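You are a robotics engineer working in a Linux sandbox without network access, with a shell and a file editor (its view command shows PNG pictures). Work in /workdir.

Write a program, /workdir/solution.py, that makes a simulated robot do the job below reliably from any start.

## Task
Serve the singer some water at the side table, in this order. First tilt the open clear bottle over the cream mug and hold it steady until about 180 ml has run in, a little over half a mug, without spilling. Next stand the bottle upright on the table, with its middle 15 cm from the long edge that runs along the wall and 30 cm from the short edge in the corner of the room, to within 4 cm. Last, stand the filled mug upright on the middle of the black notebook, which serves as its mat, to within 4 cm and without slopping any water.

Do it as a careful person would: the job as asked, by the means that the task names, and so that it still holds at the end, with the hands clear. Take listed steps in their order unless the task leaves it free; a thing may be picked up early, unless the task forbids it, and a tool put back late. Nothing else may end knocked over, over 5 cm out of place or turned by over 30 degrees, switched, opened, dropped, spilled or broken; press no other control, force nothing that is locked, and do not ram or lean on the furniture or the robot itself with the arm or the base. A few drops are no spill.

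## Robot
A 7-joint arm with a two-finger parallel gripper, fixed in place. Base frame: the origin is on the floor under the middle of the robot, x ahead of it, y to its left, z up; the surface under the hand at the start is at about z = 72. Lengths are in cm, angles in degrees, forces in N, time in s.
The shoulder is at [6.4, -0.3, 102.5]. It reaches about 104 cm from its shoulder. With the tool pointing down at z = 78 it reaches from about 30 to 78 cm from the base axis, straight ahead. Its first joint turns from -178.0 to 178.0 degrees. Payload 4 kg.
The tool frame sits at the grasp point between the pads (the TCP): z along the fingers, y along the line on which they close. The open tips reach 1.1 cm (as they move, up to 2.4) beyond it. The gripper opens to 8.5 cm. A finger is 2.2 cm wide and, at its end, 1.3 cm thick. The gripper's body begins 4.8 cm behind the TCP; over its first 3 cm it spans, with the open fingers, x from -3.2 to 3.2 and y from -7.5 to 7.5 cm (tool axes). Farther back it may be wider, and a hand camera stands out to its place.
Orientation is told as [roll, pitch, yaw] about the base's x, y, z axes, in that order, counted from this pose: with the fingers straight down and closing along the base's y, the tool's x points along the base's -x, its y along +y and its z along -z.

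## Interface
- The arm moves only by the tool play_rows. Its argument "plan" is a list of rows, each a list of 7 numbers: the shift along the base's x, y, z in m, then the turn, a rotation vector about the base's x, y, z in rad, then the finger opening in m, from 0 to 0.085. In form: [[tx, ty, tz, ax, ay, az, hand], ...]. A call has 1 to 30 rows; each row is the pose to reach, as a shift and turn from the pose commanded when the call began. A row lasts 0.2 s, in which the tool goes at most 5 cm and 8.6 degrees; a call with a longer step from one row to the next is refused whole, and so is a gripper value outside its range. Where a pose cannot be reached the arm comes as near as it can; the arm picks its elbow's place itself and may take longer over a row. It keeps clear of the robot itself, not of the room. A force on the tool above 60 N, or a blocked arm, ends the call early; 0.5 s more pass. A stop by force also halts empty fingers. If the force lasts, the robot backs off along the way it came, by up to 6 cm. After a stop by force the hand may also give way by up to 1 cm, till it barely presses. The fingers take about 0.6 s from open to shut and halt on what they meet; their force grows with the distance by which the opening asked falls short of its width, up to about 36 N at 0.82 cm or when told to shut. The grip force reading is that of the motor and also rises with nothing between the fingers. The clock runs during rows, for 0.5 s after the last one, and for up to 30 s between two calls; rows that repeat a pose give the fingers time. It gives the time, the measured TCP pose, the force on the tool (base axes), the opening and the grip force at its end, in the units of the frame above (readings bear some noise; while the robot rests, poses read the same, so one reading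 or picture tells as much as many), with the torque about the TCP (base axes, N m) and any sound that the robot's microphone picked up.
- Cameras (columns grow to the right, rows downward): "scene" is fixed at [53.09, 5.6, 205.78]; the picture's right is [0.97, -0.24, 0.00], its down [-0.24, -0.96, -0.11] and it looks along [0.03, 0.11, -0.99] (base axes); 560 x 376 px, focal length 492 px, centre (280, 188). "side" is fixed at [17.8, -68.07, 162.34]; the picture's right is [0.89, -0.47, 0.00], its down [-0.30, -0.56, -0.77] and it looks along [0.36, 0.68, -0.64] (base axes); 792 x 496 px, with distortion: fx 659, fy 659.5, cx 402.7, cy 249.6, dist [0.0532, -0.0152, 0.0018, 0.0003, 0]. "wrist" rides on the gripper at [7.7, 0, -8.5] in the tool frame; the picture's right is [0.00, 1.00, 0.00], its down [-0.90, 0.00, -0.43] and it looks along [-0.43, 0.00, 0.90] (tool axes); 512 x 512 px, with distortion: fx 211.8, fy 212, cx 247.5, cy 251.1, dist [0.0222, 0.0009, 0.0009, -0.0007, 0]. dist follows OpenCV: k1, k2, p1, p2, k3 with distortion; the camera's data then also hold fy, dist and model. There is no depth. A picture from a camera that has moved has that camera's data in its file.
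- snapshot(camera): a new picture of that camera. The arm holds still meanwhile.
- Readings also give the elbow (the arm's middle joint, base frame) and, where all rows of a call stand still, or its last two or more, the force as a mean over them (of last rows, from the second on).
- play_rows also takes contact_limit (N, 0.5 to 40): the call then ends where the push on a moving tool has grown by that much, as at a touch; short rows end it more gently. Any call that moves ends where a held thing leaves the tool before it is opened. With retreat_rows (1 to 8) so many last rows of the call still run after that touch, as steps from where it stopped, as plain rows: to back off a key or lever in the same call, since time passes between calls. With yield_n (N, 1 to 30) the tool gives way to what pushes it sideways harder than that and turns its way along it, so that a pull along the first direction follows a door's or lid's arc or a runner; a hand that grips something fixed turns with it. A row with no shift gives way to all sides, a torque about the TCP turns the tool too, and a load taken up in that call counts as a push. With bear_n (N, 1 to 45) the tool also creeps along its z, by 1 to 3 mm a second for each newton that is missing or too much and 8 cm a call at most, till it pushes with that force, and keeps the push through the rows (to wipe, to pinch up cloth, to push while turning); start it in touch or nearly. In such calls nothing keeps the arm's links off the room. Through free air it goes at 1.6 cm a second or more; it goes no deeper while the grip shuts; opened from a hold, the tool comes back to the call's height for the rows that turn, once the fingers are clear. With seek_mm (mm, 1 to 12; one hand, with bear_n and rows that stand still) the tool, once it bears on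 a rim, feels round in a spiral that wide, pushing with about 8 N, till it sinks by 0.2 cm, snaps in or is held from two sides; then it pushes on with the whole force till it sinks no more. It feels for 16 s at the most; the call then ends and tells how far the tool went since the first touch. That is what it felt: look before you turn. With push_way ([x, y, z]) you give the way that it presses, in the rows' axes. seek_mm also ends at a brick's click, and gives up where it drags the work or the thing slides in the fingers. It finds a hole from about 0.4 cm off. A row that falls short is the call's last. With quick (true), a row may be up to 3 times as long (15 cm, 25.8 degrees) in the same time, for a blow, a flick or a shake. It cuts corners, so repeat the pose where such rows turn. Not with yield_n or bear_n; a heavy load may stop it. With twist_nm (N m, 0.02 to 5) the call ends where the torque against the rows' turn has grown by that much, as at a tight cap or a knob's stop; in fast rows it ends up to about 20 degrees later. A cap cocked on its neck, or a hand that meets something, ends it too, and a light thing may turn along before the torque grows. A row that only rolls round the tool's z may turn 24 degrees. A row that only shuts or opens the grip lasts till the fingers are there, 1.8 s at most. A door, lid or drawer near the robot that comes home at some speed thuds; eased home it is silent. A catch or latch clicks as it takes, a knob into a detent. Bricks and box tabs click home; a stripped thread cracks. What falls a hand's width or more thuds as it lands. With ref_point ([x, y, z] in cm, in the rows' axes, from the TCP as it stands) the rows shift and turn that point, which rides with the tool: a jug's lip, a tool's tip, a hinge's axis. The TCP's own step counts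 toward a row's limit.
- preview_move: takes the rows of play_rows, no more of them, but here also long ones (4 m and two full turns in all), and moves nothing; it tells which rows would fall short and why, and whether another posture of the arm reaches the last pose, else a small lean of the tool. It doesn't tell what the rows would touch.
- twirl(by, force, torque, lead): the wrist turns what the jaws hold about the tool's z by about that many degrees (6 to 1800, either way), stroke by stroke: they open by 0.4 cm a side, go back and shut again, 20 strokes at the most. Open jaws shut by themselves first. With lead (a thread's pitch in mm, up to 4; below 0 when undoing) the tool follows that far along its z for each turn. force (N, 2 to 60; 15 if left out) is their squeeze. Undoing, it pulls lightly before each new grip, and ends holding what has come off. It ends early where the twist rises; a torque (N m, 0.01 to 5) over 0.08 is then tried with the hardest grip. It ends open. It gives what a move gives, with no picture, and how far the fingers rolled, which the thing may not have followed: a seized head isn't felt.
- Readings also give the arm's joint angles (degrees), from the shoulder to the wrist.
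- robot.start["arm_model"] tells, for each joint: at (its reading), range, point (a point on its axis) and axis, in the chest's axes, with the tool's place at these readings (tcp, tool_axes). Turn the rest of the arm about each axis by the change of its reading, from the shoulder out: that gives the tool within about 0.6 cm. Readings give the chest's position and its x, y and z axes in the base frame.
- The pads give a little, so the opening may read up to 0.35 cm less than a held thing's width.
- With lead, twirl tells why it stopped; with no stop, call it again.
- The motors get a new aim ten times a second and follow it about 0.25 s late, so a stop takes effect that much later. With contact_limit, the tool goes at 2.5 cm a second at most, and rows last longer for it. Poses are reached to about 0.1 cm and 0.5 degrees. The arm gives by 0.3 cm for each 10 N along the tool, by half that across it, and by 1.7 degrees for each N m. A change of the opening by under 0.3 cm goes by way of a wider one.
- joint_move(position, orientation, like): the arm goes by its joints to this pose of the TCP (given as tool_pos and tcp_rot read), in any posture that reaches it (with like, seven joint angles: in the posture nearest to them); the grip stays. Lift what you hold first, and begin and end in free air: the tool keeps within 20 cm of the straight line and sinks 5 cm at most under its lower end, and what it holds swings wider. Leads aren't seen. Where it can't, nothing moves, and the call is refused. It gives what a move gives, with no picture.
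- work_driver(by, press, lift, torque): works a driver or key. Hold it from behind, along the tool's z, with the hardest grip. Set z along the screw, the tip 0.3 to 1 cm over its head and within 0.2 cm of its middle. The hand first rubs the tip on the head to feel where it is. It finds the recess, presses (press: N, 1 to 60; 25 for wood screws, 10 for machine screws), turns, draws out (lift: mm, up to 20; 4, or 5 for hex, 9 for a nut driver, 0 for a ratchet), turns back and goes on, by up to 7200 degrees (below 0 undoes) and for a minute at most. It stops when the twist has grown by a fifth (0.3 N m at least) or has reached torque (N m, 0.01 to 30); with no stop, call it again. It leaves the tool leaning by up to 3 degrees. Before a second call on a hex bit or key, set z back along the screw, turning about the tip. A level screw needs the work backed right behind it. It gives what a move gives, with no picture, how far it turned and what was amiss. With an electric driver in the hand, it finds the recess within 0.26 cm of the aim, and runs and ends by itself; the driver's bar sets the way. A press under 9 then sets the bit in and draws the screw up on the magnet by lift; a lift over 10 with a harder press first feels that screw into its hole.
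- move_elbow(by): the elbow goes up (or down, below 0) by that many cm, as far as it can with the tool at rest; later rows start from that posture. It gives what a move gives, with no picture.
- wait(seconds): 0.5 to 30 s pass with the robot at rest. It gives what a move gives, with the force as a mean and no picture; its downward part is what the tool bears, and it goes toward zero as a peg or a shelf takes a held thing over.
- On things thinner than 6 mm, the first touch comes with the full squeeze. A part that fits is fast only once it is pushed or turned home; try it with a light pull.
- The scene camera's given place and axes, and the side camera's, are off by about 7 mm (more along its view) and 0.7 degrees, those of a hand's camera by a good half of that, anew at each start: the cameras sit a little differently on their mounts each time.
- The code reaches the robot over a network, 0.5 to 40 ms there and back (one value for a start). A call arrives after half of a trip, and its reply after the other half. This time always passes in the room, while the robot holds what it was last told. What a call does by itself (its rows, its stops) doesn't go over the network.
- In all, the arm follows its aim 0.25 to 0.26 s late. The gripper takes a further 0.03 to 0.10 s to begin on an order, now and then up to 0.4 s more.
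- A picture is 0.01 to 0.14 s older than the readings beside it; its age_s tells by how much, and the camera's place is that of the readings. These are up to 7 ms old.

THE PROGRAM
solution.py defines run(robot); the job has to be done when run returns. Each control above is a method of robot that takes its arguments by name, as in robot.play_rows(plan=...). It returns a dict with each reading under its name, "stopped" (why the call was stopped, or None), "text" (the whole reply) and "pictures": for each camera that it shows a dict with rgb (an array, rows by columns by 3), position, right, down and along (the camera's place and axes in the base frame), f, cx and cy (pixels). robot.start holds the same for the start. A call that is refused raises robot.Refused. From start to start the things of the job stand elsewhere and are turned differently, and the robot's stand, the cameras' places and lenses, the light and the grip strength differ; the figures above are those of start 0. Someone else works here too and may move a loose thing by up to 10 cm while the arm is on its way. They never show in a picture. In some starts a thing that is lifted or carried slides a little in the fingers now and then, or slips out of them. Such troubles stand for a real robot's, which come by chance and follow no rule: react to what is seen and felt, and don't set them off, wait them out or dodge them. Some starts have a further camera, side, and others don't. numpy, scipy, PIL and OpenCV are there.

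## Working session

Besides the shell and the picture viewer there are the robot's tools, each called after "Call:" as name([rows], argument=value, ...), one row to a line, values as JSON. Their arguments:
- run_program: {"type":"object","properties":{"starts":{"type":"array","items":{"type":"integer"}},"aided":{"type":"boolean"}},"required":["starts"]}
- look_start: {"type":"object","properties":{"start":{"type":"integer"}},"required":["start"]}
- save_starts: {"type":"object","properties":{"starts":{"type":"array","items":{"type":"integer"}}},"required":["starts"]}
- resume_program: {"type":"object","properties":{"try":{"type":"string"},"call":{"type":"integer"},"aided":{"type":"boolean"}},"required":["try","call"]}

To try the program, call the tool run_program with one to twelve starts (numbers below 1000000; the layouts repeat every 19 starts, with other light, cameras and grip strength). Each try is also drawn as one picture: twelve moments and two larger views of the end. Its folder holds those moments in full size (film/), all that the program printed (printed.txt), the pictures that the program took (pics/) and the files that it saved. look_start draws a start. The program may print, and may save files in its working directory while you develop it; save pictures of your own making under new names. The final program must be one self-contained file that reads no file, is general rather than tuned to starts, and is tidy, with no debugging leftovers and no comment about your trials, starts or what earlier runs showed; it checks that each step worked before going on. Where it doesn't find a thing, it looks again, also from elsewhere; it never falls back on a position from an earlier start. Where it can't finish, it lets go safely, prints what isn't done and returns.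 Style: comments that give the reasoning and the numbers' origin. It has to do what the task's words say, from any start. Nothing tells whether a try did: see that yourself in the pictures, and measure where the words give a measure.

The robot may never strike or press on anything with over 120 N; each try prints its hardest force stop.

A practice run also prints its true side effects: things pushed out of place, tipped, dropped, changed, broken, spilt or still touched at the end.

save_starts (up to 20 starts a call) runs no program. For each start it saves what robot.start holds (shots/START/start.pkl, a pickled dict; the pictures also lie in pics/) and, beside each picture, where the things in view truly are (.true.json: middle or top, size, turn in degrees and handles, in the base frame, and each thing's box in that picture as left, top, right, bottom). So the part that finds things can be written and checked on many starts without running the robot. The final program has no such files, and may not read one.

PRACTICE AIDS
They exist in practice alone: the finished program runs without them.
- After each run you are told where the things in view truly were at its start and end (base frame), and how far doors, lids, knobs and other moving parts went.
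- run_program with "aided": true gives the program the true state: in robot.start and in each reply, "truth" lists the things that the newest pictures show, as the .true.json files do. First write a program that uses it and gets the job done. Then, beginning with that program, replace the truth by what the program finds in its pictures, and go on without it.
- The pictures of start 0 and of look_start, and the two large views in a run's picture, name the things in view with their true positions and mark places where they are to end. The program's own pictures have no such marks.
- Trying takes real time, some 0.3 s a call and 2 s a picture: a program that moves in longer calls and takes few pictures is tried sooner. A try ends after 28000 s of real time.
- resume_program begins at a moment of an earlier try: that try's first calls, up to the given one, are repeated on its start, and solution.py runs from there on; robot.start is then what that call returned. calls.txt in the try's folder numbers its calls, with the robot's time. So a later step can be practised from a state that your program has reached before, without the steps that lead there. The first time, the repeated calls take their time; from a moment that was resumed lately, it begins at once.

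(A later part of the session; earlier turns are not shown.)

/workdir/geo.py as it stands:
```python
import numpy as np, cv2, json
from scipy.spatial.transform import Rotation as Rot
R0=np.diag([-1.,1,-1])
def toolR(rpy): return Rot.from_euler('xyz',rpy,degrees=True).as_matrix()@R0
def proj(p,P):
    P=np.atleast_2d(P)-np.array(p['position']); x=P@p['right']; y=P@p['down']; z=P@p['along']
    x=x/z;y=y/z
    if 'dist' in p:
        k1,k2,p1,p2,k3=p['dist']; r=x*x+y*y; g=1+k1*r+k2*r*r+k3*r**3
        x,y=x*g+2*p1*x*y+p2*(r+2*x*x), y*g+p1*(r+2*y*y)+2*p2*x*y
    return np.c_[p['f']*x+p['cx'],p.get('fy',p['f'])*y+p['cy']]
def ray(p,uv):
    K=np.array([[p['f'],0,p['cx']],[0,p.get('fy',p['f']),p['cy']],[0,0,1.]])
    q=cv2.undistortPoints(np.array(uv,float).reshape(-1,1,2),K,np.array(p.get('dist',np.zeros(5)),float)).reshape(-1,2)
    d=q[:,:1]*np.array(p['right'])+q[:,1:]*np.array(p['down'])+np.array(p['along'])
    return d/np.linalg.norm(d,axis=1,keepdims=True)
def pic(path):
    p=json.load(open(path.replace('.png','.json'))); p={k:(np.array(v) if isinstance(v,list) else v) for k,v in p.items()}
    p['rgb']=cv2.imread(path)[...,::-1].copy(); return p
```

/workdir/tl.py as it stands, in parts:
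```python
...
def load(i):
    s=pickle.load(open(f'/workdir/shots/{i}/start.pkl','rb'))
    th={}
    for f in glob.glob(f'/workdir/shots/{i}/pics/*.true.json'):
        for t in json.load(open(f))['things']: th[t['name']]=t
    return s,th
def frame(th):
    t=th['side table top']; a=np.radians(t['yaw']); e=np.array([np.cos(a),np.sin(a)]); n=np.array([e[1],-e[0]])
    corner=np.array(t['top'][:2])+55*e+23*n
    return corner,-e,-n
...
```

```bash
cd /workdir; cat > kin.py <<'E'
import numpy as np
from scipy.spatial.transform import Rotation as Rot
class Arm:
    def __init__(s,start):
        m=start['arm_model']; c=np.array(start['chest position'])
        s.at=np.radians(m['at']); s.lo,s.hi=np.radians(m['range']).T
        s.pt=np.array(m['point'])+c; s.ax=np.array(m['axis']); s.ax/=np.linalg.norm(s.ax,axis=1,keepdims=True)
        s.tcp=np.array(m['tcp'])+c; s.R=np.array(m['tool_axes']).T
        s.K=np.array([np.cross(np.eye(3),a) for a in s.ax]); s.K2=s.K@s.K
    def fk(s,q):
        q=np.atleast_2d(q); d=q-s.at; n=len(q)
        R=np.broadcast_to(np.eye(3),(n,3,3)); p=np.broadcast_to(s.pt[0],(n,3)); pts=[];axs=[]
        nxt=np.vstack([s.pt[1:],s.tcp])
        for i in range(7):
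            pts.append(p); axs.append(R@s.ax[i])
            R=R@(np.eye(3)+np.sin(d[:,i,None,None])*s.K[i]+(1-np.cos(d[:,i,None,None]))*s.K2[i])
            p=p+R@(nxt[i]-s.pt[i])
        return p,R@s.R,np.stack(pts,1),np.stack(axs,1)
    def jac(s,q):
        p,R,pts,axs=s.fk(q)
        return p,R,np.concatenate([np.cross(axs,p[:,None]-pts)/100,axs],2).transpose(0,2,1)
E
cat > t.py <<'E'
import pickle; from kin import *; from geo import toolR; from tl import load
from scipy.optimize import least_squares
A=Arm(load(0)[0]); log=pickle.load(open('runs/003_start0/log.pkl','rb'))
Q=np.radians([r['joint angles'] for t,r in log]); p,R,pts,_=A.fk(Q)
print('fk err',np.abs(p-[r['tool_pos'] for t,r in log]).max(0), np.abs(pts[:,3]-[r['elbow'] for t,r in log]).mean(0))
def sim(q,p1,R1,w,n=15):
    p0,R0_,_,_=A.fk(q); q=q.copy()
    rv=Rot.from_matrix(R1@R0_[0].T).as_rotvec()
    for k in range(1,n+1):
      for it in range(2):
        p,R,J=A.jac(q); e=np.r_[(p0[0]+(p1-p0[0])*k/n-p[0])/100,Rot.from_matrix(Rot.from_rotvec(rv*k/n).as_matrix()@R0_[0]@R[0].T).as_rotvec()]
        J=J[0]; q=q+w*(J.T@np.linalg.solve((J*w)@J.T+1e-5*np.eye(6),e))
    return q
np.set_printoptions(precision=1,suppress=True,linewidth=200)
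for i in range(1,len(log)):
    if log[i][0]!='go': continue
    q=sim(Q[i-1],p[i],R[i],np.ones(7))
    print(i,np.degrees(Q[i]),np.degrees(Q[i]-q), (pts[i,3]-A.fk(q)[2][0,3]))
E
python3 t.py
```

```text
fk err [0.04909699 0.08990465 0.0732599 ] [0.10581285 0.16233296 0.12737286]
1 [  2.1   1.2   1.1 104.9  -3.7  51.6  11.1] [-0.1  0.  -0.1 -0.   0.  -0.  -0. ] [ 0. -0. -0.]
2 [ -2.9   5.3   5.8 103.2  -4.6  46.7  11.4] [-0.   0.  -0.1 -0.   0.  -0.  -0. ] [-0. -0. -0.]
3 [-7.4 10.5  9.6 99.4 -6.  42.9 10.1] [-0.1  0.  -0.2 -0.   0.1 -0.  -0.1] [-0. -0.  0.]
4 [-11.   17.5  13.   92.8  -7.7  40.6   7. ] [-0. -0. -0. -0.  0. -0. -0.] [-0. -0.  0.]
5 [-12.1  11.1   8.6 110.1 -12.3  17.8  12.3] [ 0. -0.  0.  0. -0.  0.  0.] [ 0.  0. -0.]
6 [-42.7  10.5 -28.1 124.1 -22.3  -6.4  25.2] [-0.5  0.1 -0.5 -0.  -1.  -0.1  1.1] [-0.  -0.1 -0. ]
7 [-53.2  16.5 -43.9 137.3 -11.6 -34.1  18.4] [-1.7  0.5 -2.2 -0.  -1.2 -0.2  1.6] [-0.1 -0.5 -0.1]
8 [-55.   26.3 -51.5 144.9 -12.4 -55.6  24.7] [-5.3  2.8 -7.8 -0.1 -3.6 -1.   5.6] [-0.2 -2.4 -0.8]
9 [-76.6  32.9 -58.9 140.5  19.7 -40.8  20.4] [ 0.2 -0.3  0.5  0.   0.4 -0.1 -0.6] [0.1 0.2 0.1]
10 [-91.3  49.3 -73.9 130.2  46.1 -16.8  14.8] [ 0.  -0.1  0.1  0.   0.3 -0.1 -0.4] [0.  0.  0.1]
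11 [-92.6  78.5 -96.9 117.2  54.1  21.6  23.7] [ 0.   0.1 -0.1  0.   0.3  0.1 -0.3] [ 0.  -0.  -0.1]
12 [ -85.6   90.7 -107.6  102.8   45.    47.8   42. ] [ 0.1  0.2 -0.3  0.   0.4  0.2 -0.3] [ 0.1  0.  -0.2]
13 [ -85.8   88.2 -104.3  100.9   38.3   47.5   28.1] [ 0.1  0.2 -0.2  0.   0.4  0.2 -0.3] [ 0.  -0.  -0.1]
14 [ -86.    85.2 -100.3   99.3   30.6   47.1   15.3] [-0.1 -0.3  0.3 -0.  -0.5 -0.2  0.4] [-0.   0.   0.2]
15 [-86.2  83.6 -97.   98.3  23.8  46.5   1.5] [ 0.1  0.4 -0.5  0.   0.8  0.2 -0.7] [ 0.  -0.  -0.3]
16 [-86.6  81.2 -92.8  97.9  15.8  45.6 -10.8] [-0.  -0.2  0.3 -0.  -0.5 -0.1  0.4] [-0.   0.   0.2]
17 [-86.4  83.2 -96.4  98.6  22.9  45.9   2.3] [-0.  -0.2  0.3 -0.  -0.5 -0.1  0.4] [-0.   0.   0.2]
18 [ -86.    85.3 -100.3   99.4   30.7   46.8   15. ] [ 0.   0.1 -0.1  0.   0.2  0.1 -0.2] [ 0.  -0.  -0.1]
19 [ -85.7   88.3 -104.6  100.9   38.8   47.8   27.8] [ 0.1  0.4 -0.5  0.   0.8  0.4 -0.7] [ 0.1 -0.  -0.3]
20 [ -85.5   91.2 -107.9  102.5   45.2   48.2   42. ] [-0.1 -0.2  0.3 -0.  -0.4 -0.2  0.3] [-0.1 -0.   0.2]
21 [-92.3  79.7 -97.9 117.   56.2  23.1  22.2] [ 0.   0.3 -0.2  0.   0.6  0.3 -0.5] [ 0.  -0.  -0.2]
22 [-90.6  47.8 -71.5 130.   52.8 -18.9   8. ] [ 0.3 -0.7  0.8  0.   1.7 -0.7 -2. ] [0.2 0.3 0.4]
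23 [-74.9  31.1 -55.4 140.2  23.7 -41.3  15.5] [ 0.1 -0.1  0.3  0.   0.2 -0.1 -0.3] [0.  0.1 0. ]
24 [-54.1  26.4 -50.6 145.2 -12.4 -56.6  24.4] [-2.3  1.3 -3.5 -0.1 -1.6 -0.5  2.5] [-0.1 -1.1 -0.4]
25 [-64.9  49.7 -84.6 145.1 -35.3 -74.5  57.6] [-13.6  24.5 -34.3  -0.3 -17.9 -16.9  32.9] [  2.1 -15.1 -10.6]
26 [-62.   48.8 -84.8 145.1 -39.2 -78.3  56.1] [-0.   0.7 -0.6 -0.  -0.2 -0.6  0.7] [ 0.1 -0.3 -0.4]
27 [-46.4  48.4 -85.3 145.  -56.3 -98.9  46.9] [-0.3  4.3 -4.1 -0.  -0.4 -4.9  3. ] [ 1.4 -1.7 -2.2]
28 [ -31.4   40.8  -74.8  141.6  -72.6 -102.4   32.2] [ 1.3 -5.9  6.2  0.  -0.2  7.7 -2.1] [-2.3  2.3  2.9]
29 [-54.5  37.8 -94.1 132.2 -83.3 -83.4  50.2] [-0.3 -1.3  0.9 -0.  -0.2  1.7 -0.1] [-0.5  0.5  0.6]
30 [ -66.7   43.9 -105.1  121.   -97.5  -77.6   67.6] [-0.4 -0.8  0.6 -0.  -0.4  1.2  0.2] [-0.4  0.3  0.4]
31 [ -70.1   52.4 -109.5  108.5 -110.9  -80.2   81.5] [ 0.  0. -0.  0.  0. -0. -0.] [ 0. -0. -0.]
32 [ -69.6   59.9 -109.6   96.  -122.2  -85.6   90.5] [-0.1 -0.3  0.3 -0.  -0.3  0.3  0.2] [-0.1  0.1  0.2]
35 [ -61.3   67.8 -118.2   92.3 -116.4  -96.3   98.9] [-0.2 -0.3  0.4 -0.  -0.3  0.5  0.3] [-0.2  0.   0.2]
36 [ -55.9   69.1 -119.3   87.7 -116.6  -99.7  112.1] [ 0.   0.1 -0.1  0.   0.1 -0.1 -0.1] [ 0.  0. -0.]
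37 [ -50.9   68.2 -117.5   81.8 -118.6 -101.3  127.6] [-1.1 -1.7  2.5 -0.  -2.   2.3  1.3] [-0.9 -0.1  1.1]
38 [ -45.8   66.7 -114.5   75.9 -120.9 -102.7  143.1] [-1.2 -2.1  3.4 -0.  -2.8  2.7  1.8] [-1.  -0.1  1.4]
39 [ -45.8   66.7 -114.5   75.9 -120.8 -102.6  143. ] [ 0.  0. -0.  0.  0. -0. -0.] [ 0.  0. -0.]
40 [ -45.8   66.7 -114.5   75.9 -120.8 -102.6  143. ] [ 0. -0.  0.  0.  0.  0.  0.] [0. 0. 0.]
```

```bash
cd /workdir
cat > t.py <<'E'
from geo import *; from tl import *
out=[]
def line(im,p,a,b,c=(0,255,0)):
    P=np.linspace(a,b,20); P=P[(P-p['position'])@p['along']>10]
    if len(P)>1: cv2.polylines(im,[(proj(p,P)*16).astype('i4')],False,c,1,cv2.LINE_AA,4)
for i,cam in((3,'side'),(9,'side'),(1,'side'),(15,'side'),(7,'side'),(10,'side')):
    s,th=load(i); p=s['pictures'][cam]; im=p['rgb'][...,::-1].copy(); im=(255*(im/255.)**.7).astype('u1')
    C=[(-11,-13),(14,-13),(14,15),(-11,15)]
    for k in range(4): line(im,p,[*C[k],74],[*C[k-1],74])
    line(im,p,[-6,10,74],[-6,10,170],(0,0,255))
    c,U,V=frame(th)
    w=c-4*U-2*V
    line(im,p,[*w,0],[*w,170],(255,0,0)); line(im,p,[*w,0],[*(w+200*U),0],(255,0,0)); line(im,p,[*w,0],[*(w+200*V),0],(255,0,0))
    out.append(im)
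cv2.imwrite('pics/a.jpg',cv2.resize(np.vstack([np.hstack(out[:2]),np.hstack(out[2:4]),np.hstack(out[4:])]),None,fx=1,fy=1))
E
python3 t.py
```

```text
(no output)
```

View /workdir/pics/a.jpg

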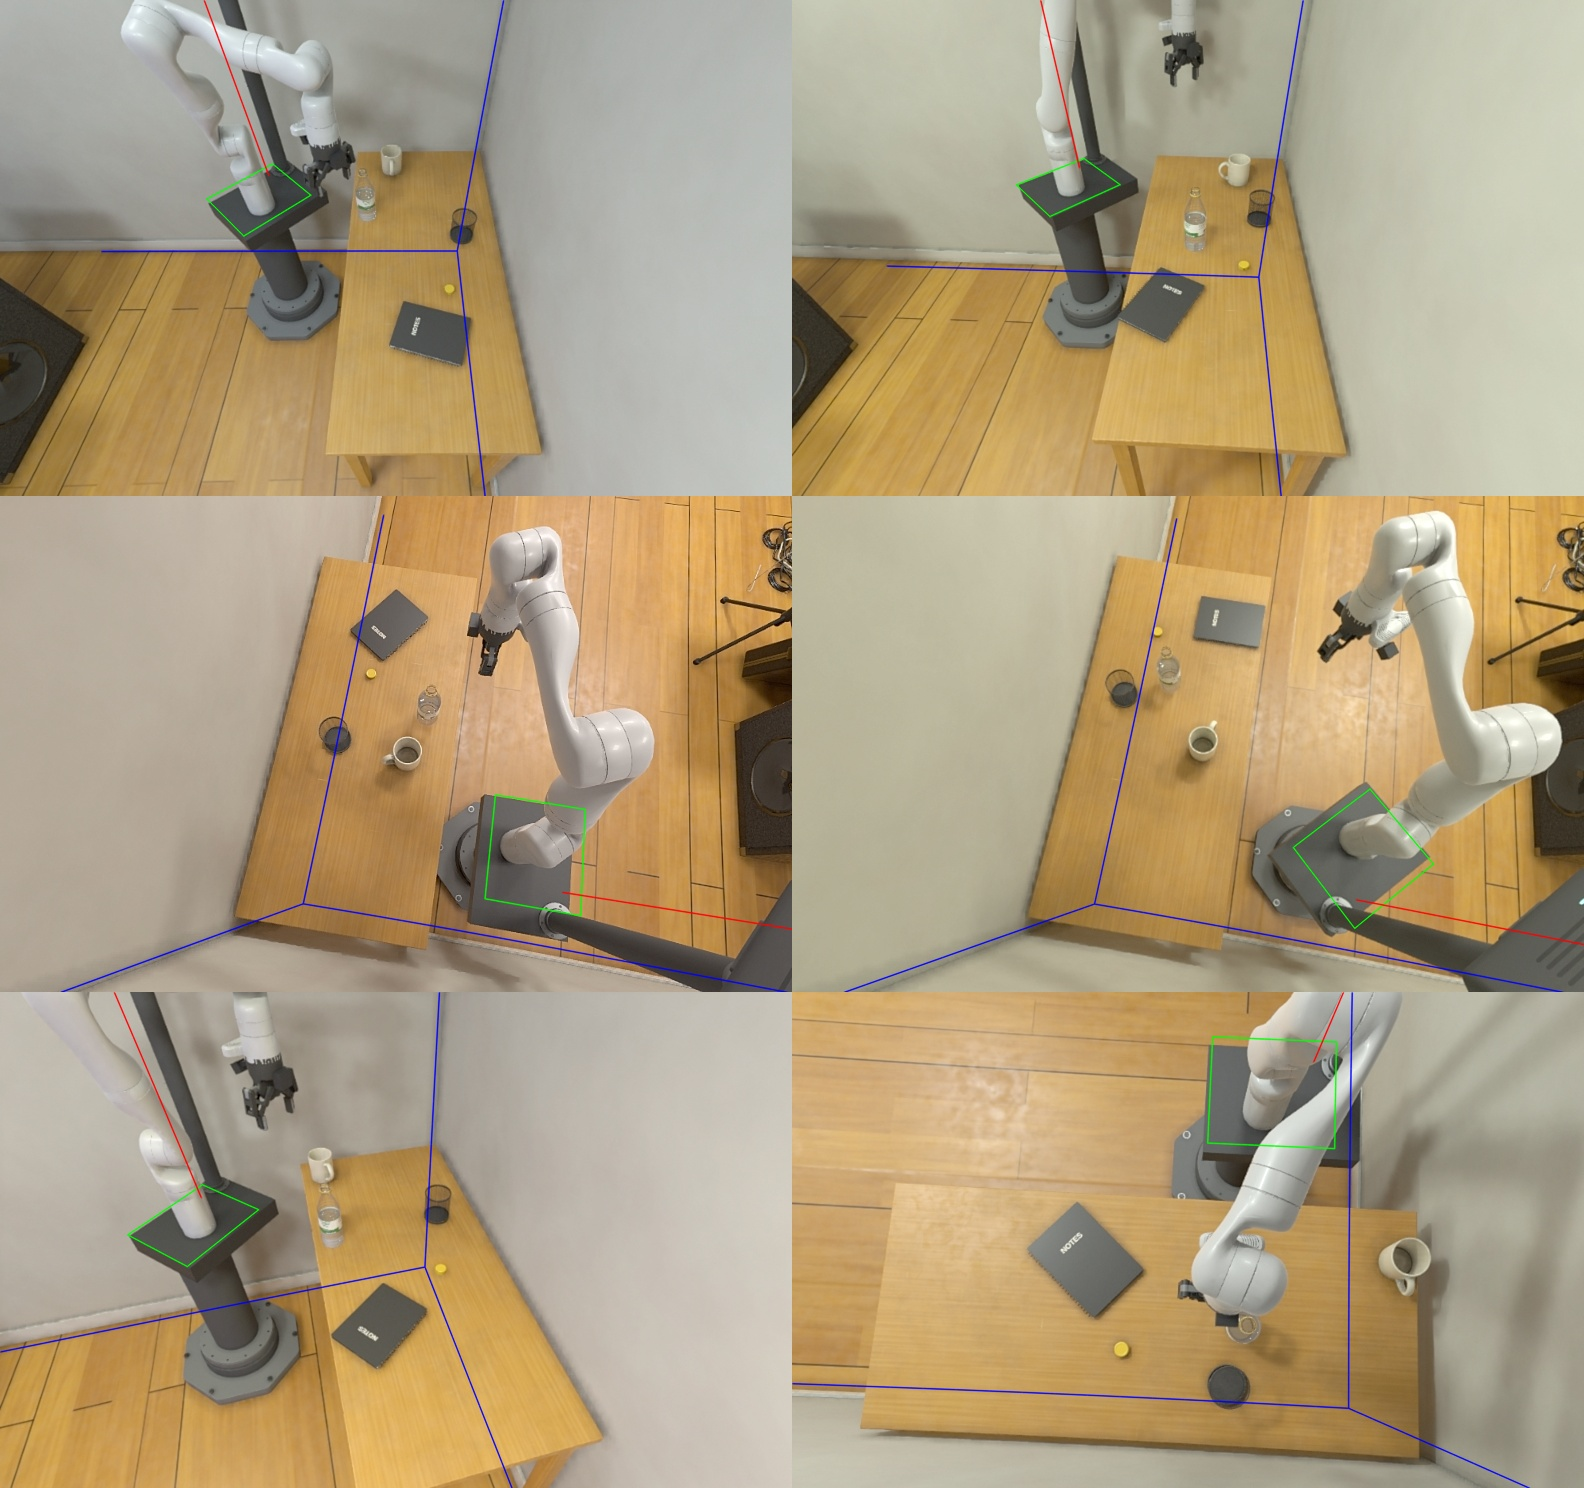

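```bash
cd /workdir; cat > t.py <<'E'
from geo import *; from tl import *
def bp(i,uv,off,z=74.2):
    p=load(i)[0]['pictures']['side']; d=ray(p,np.array(uv)-off); return np.round(p['position']+d*((z-p['position'][2])/d[:,2:]),1)
print(bp(15,[(1366,783),(1434,864),(1338,936),(1274,850),(1336,914)],(792,496)))
print(bp(9,[(1018,184),(1055,219),(1138,182),(1096,162)],(792,0)))
print(bp(7,[(129,1236),(196,1270),(276,1206),(212,1183)],(0,992)))
# wall corner: darkest vertical line
res={}
us=np.arange(-9,3,.5); vs=np.arange(-8,3,.5); S=np.zeros((len(us),len(vs)))
for i in range(19):
    s,th=load(i); c,U,V=frame(th)
    for cam in('scene','side'):
        p=s['pictures'][cam]; g=cv2.GaussianBlur(np.log(p['rgb'].mean(2)+5).astype('f4'),(0,0),1.5); g=np.clip(g-cv2.GaussianBlur(g,(0,0),6),-.1,.1)
        for a,u in enumerate(us):
            for b,v in enumerate(vs):
                P=np.c_[np.tile(c+u*U+v*V,(30,1)),np.linspace(80,125,30)]; uv=proj(p,P).astype('f4')
                S[a,b]+=cv2.remap(g,uv[None,:,0],uv[None,:,1],cv2.INTER_LINEAR).sum()
a,b=np.unravel_index(S.argmin(),S.shape); print(us[a],vs[b])
E
python3 t.py
```

```text
[[ 15.8 -13.2  74.2]
 [-11.2 -13.1  74.2]
 [-10.   19.7  74.2]
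 [ 16.4  19.8  74.2]
 [ -5.7  16.7  74.2]]
[[-10.5 -12.4  74.2]
 [ 16.9 -12.5  74.2]
 [ 17.6  20.7  74.2]
 [ -4.8  16.9  74.2]]
[[ -9.7 -13.3  74.2]
 [ 17.5 -12.8  74.2]
 [ 18.   18.9  74.2]
 [ -8.5  17.1  74.2]]
-6.5 -5.5
```

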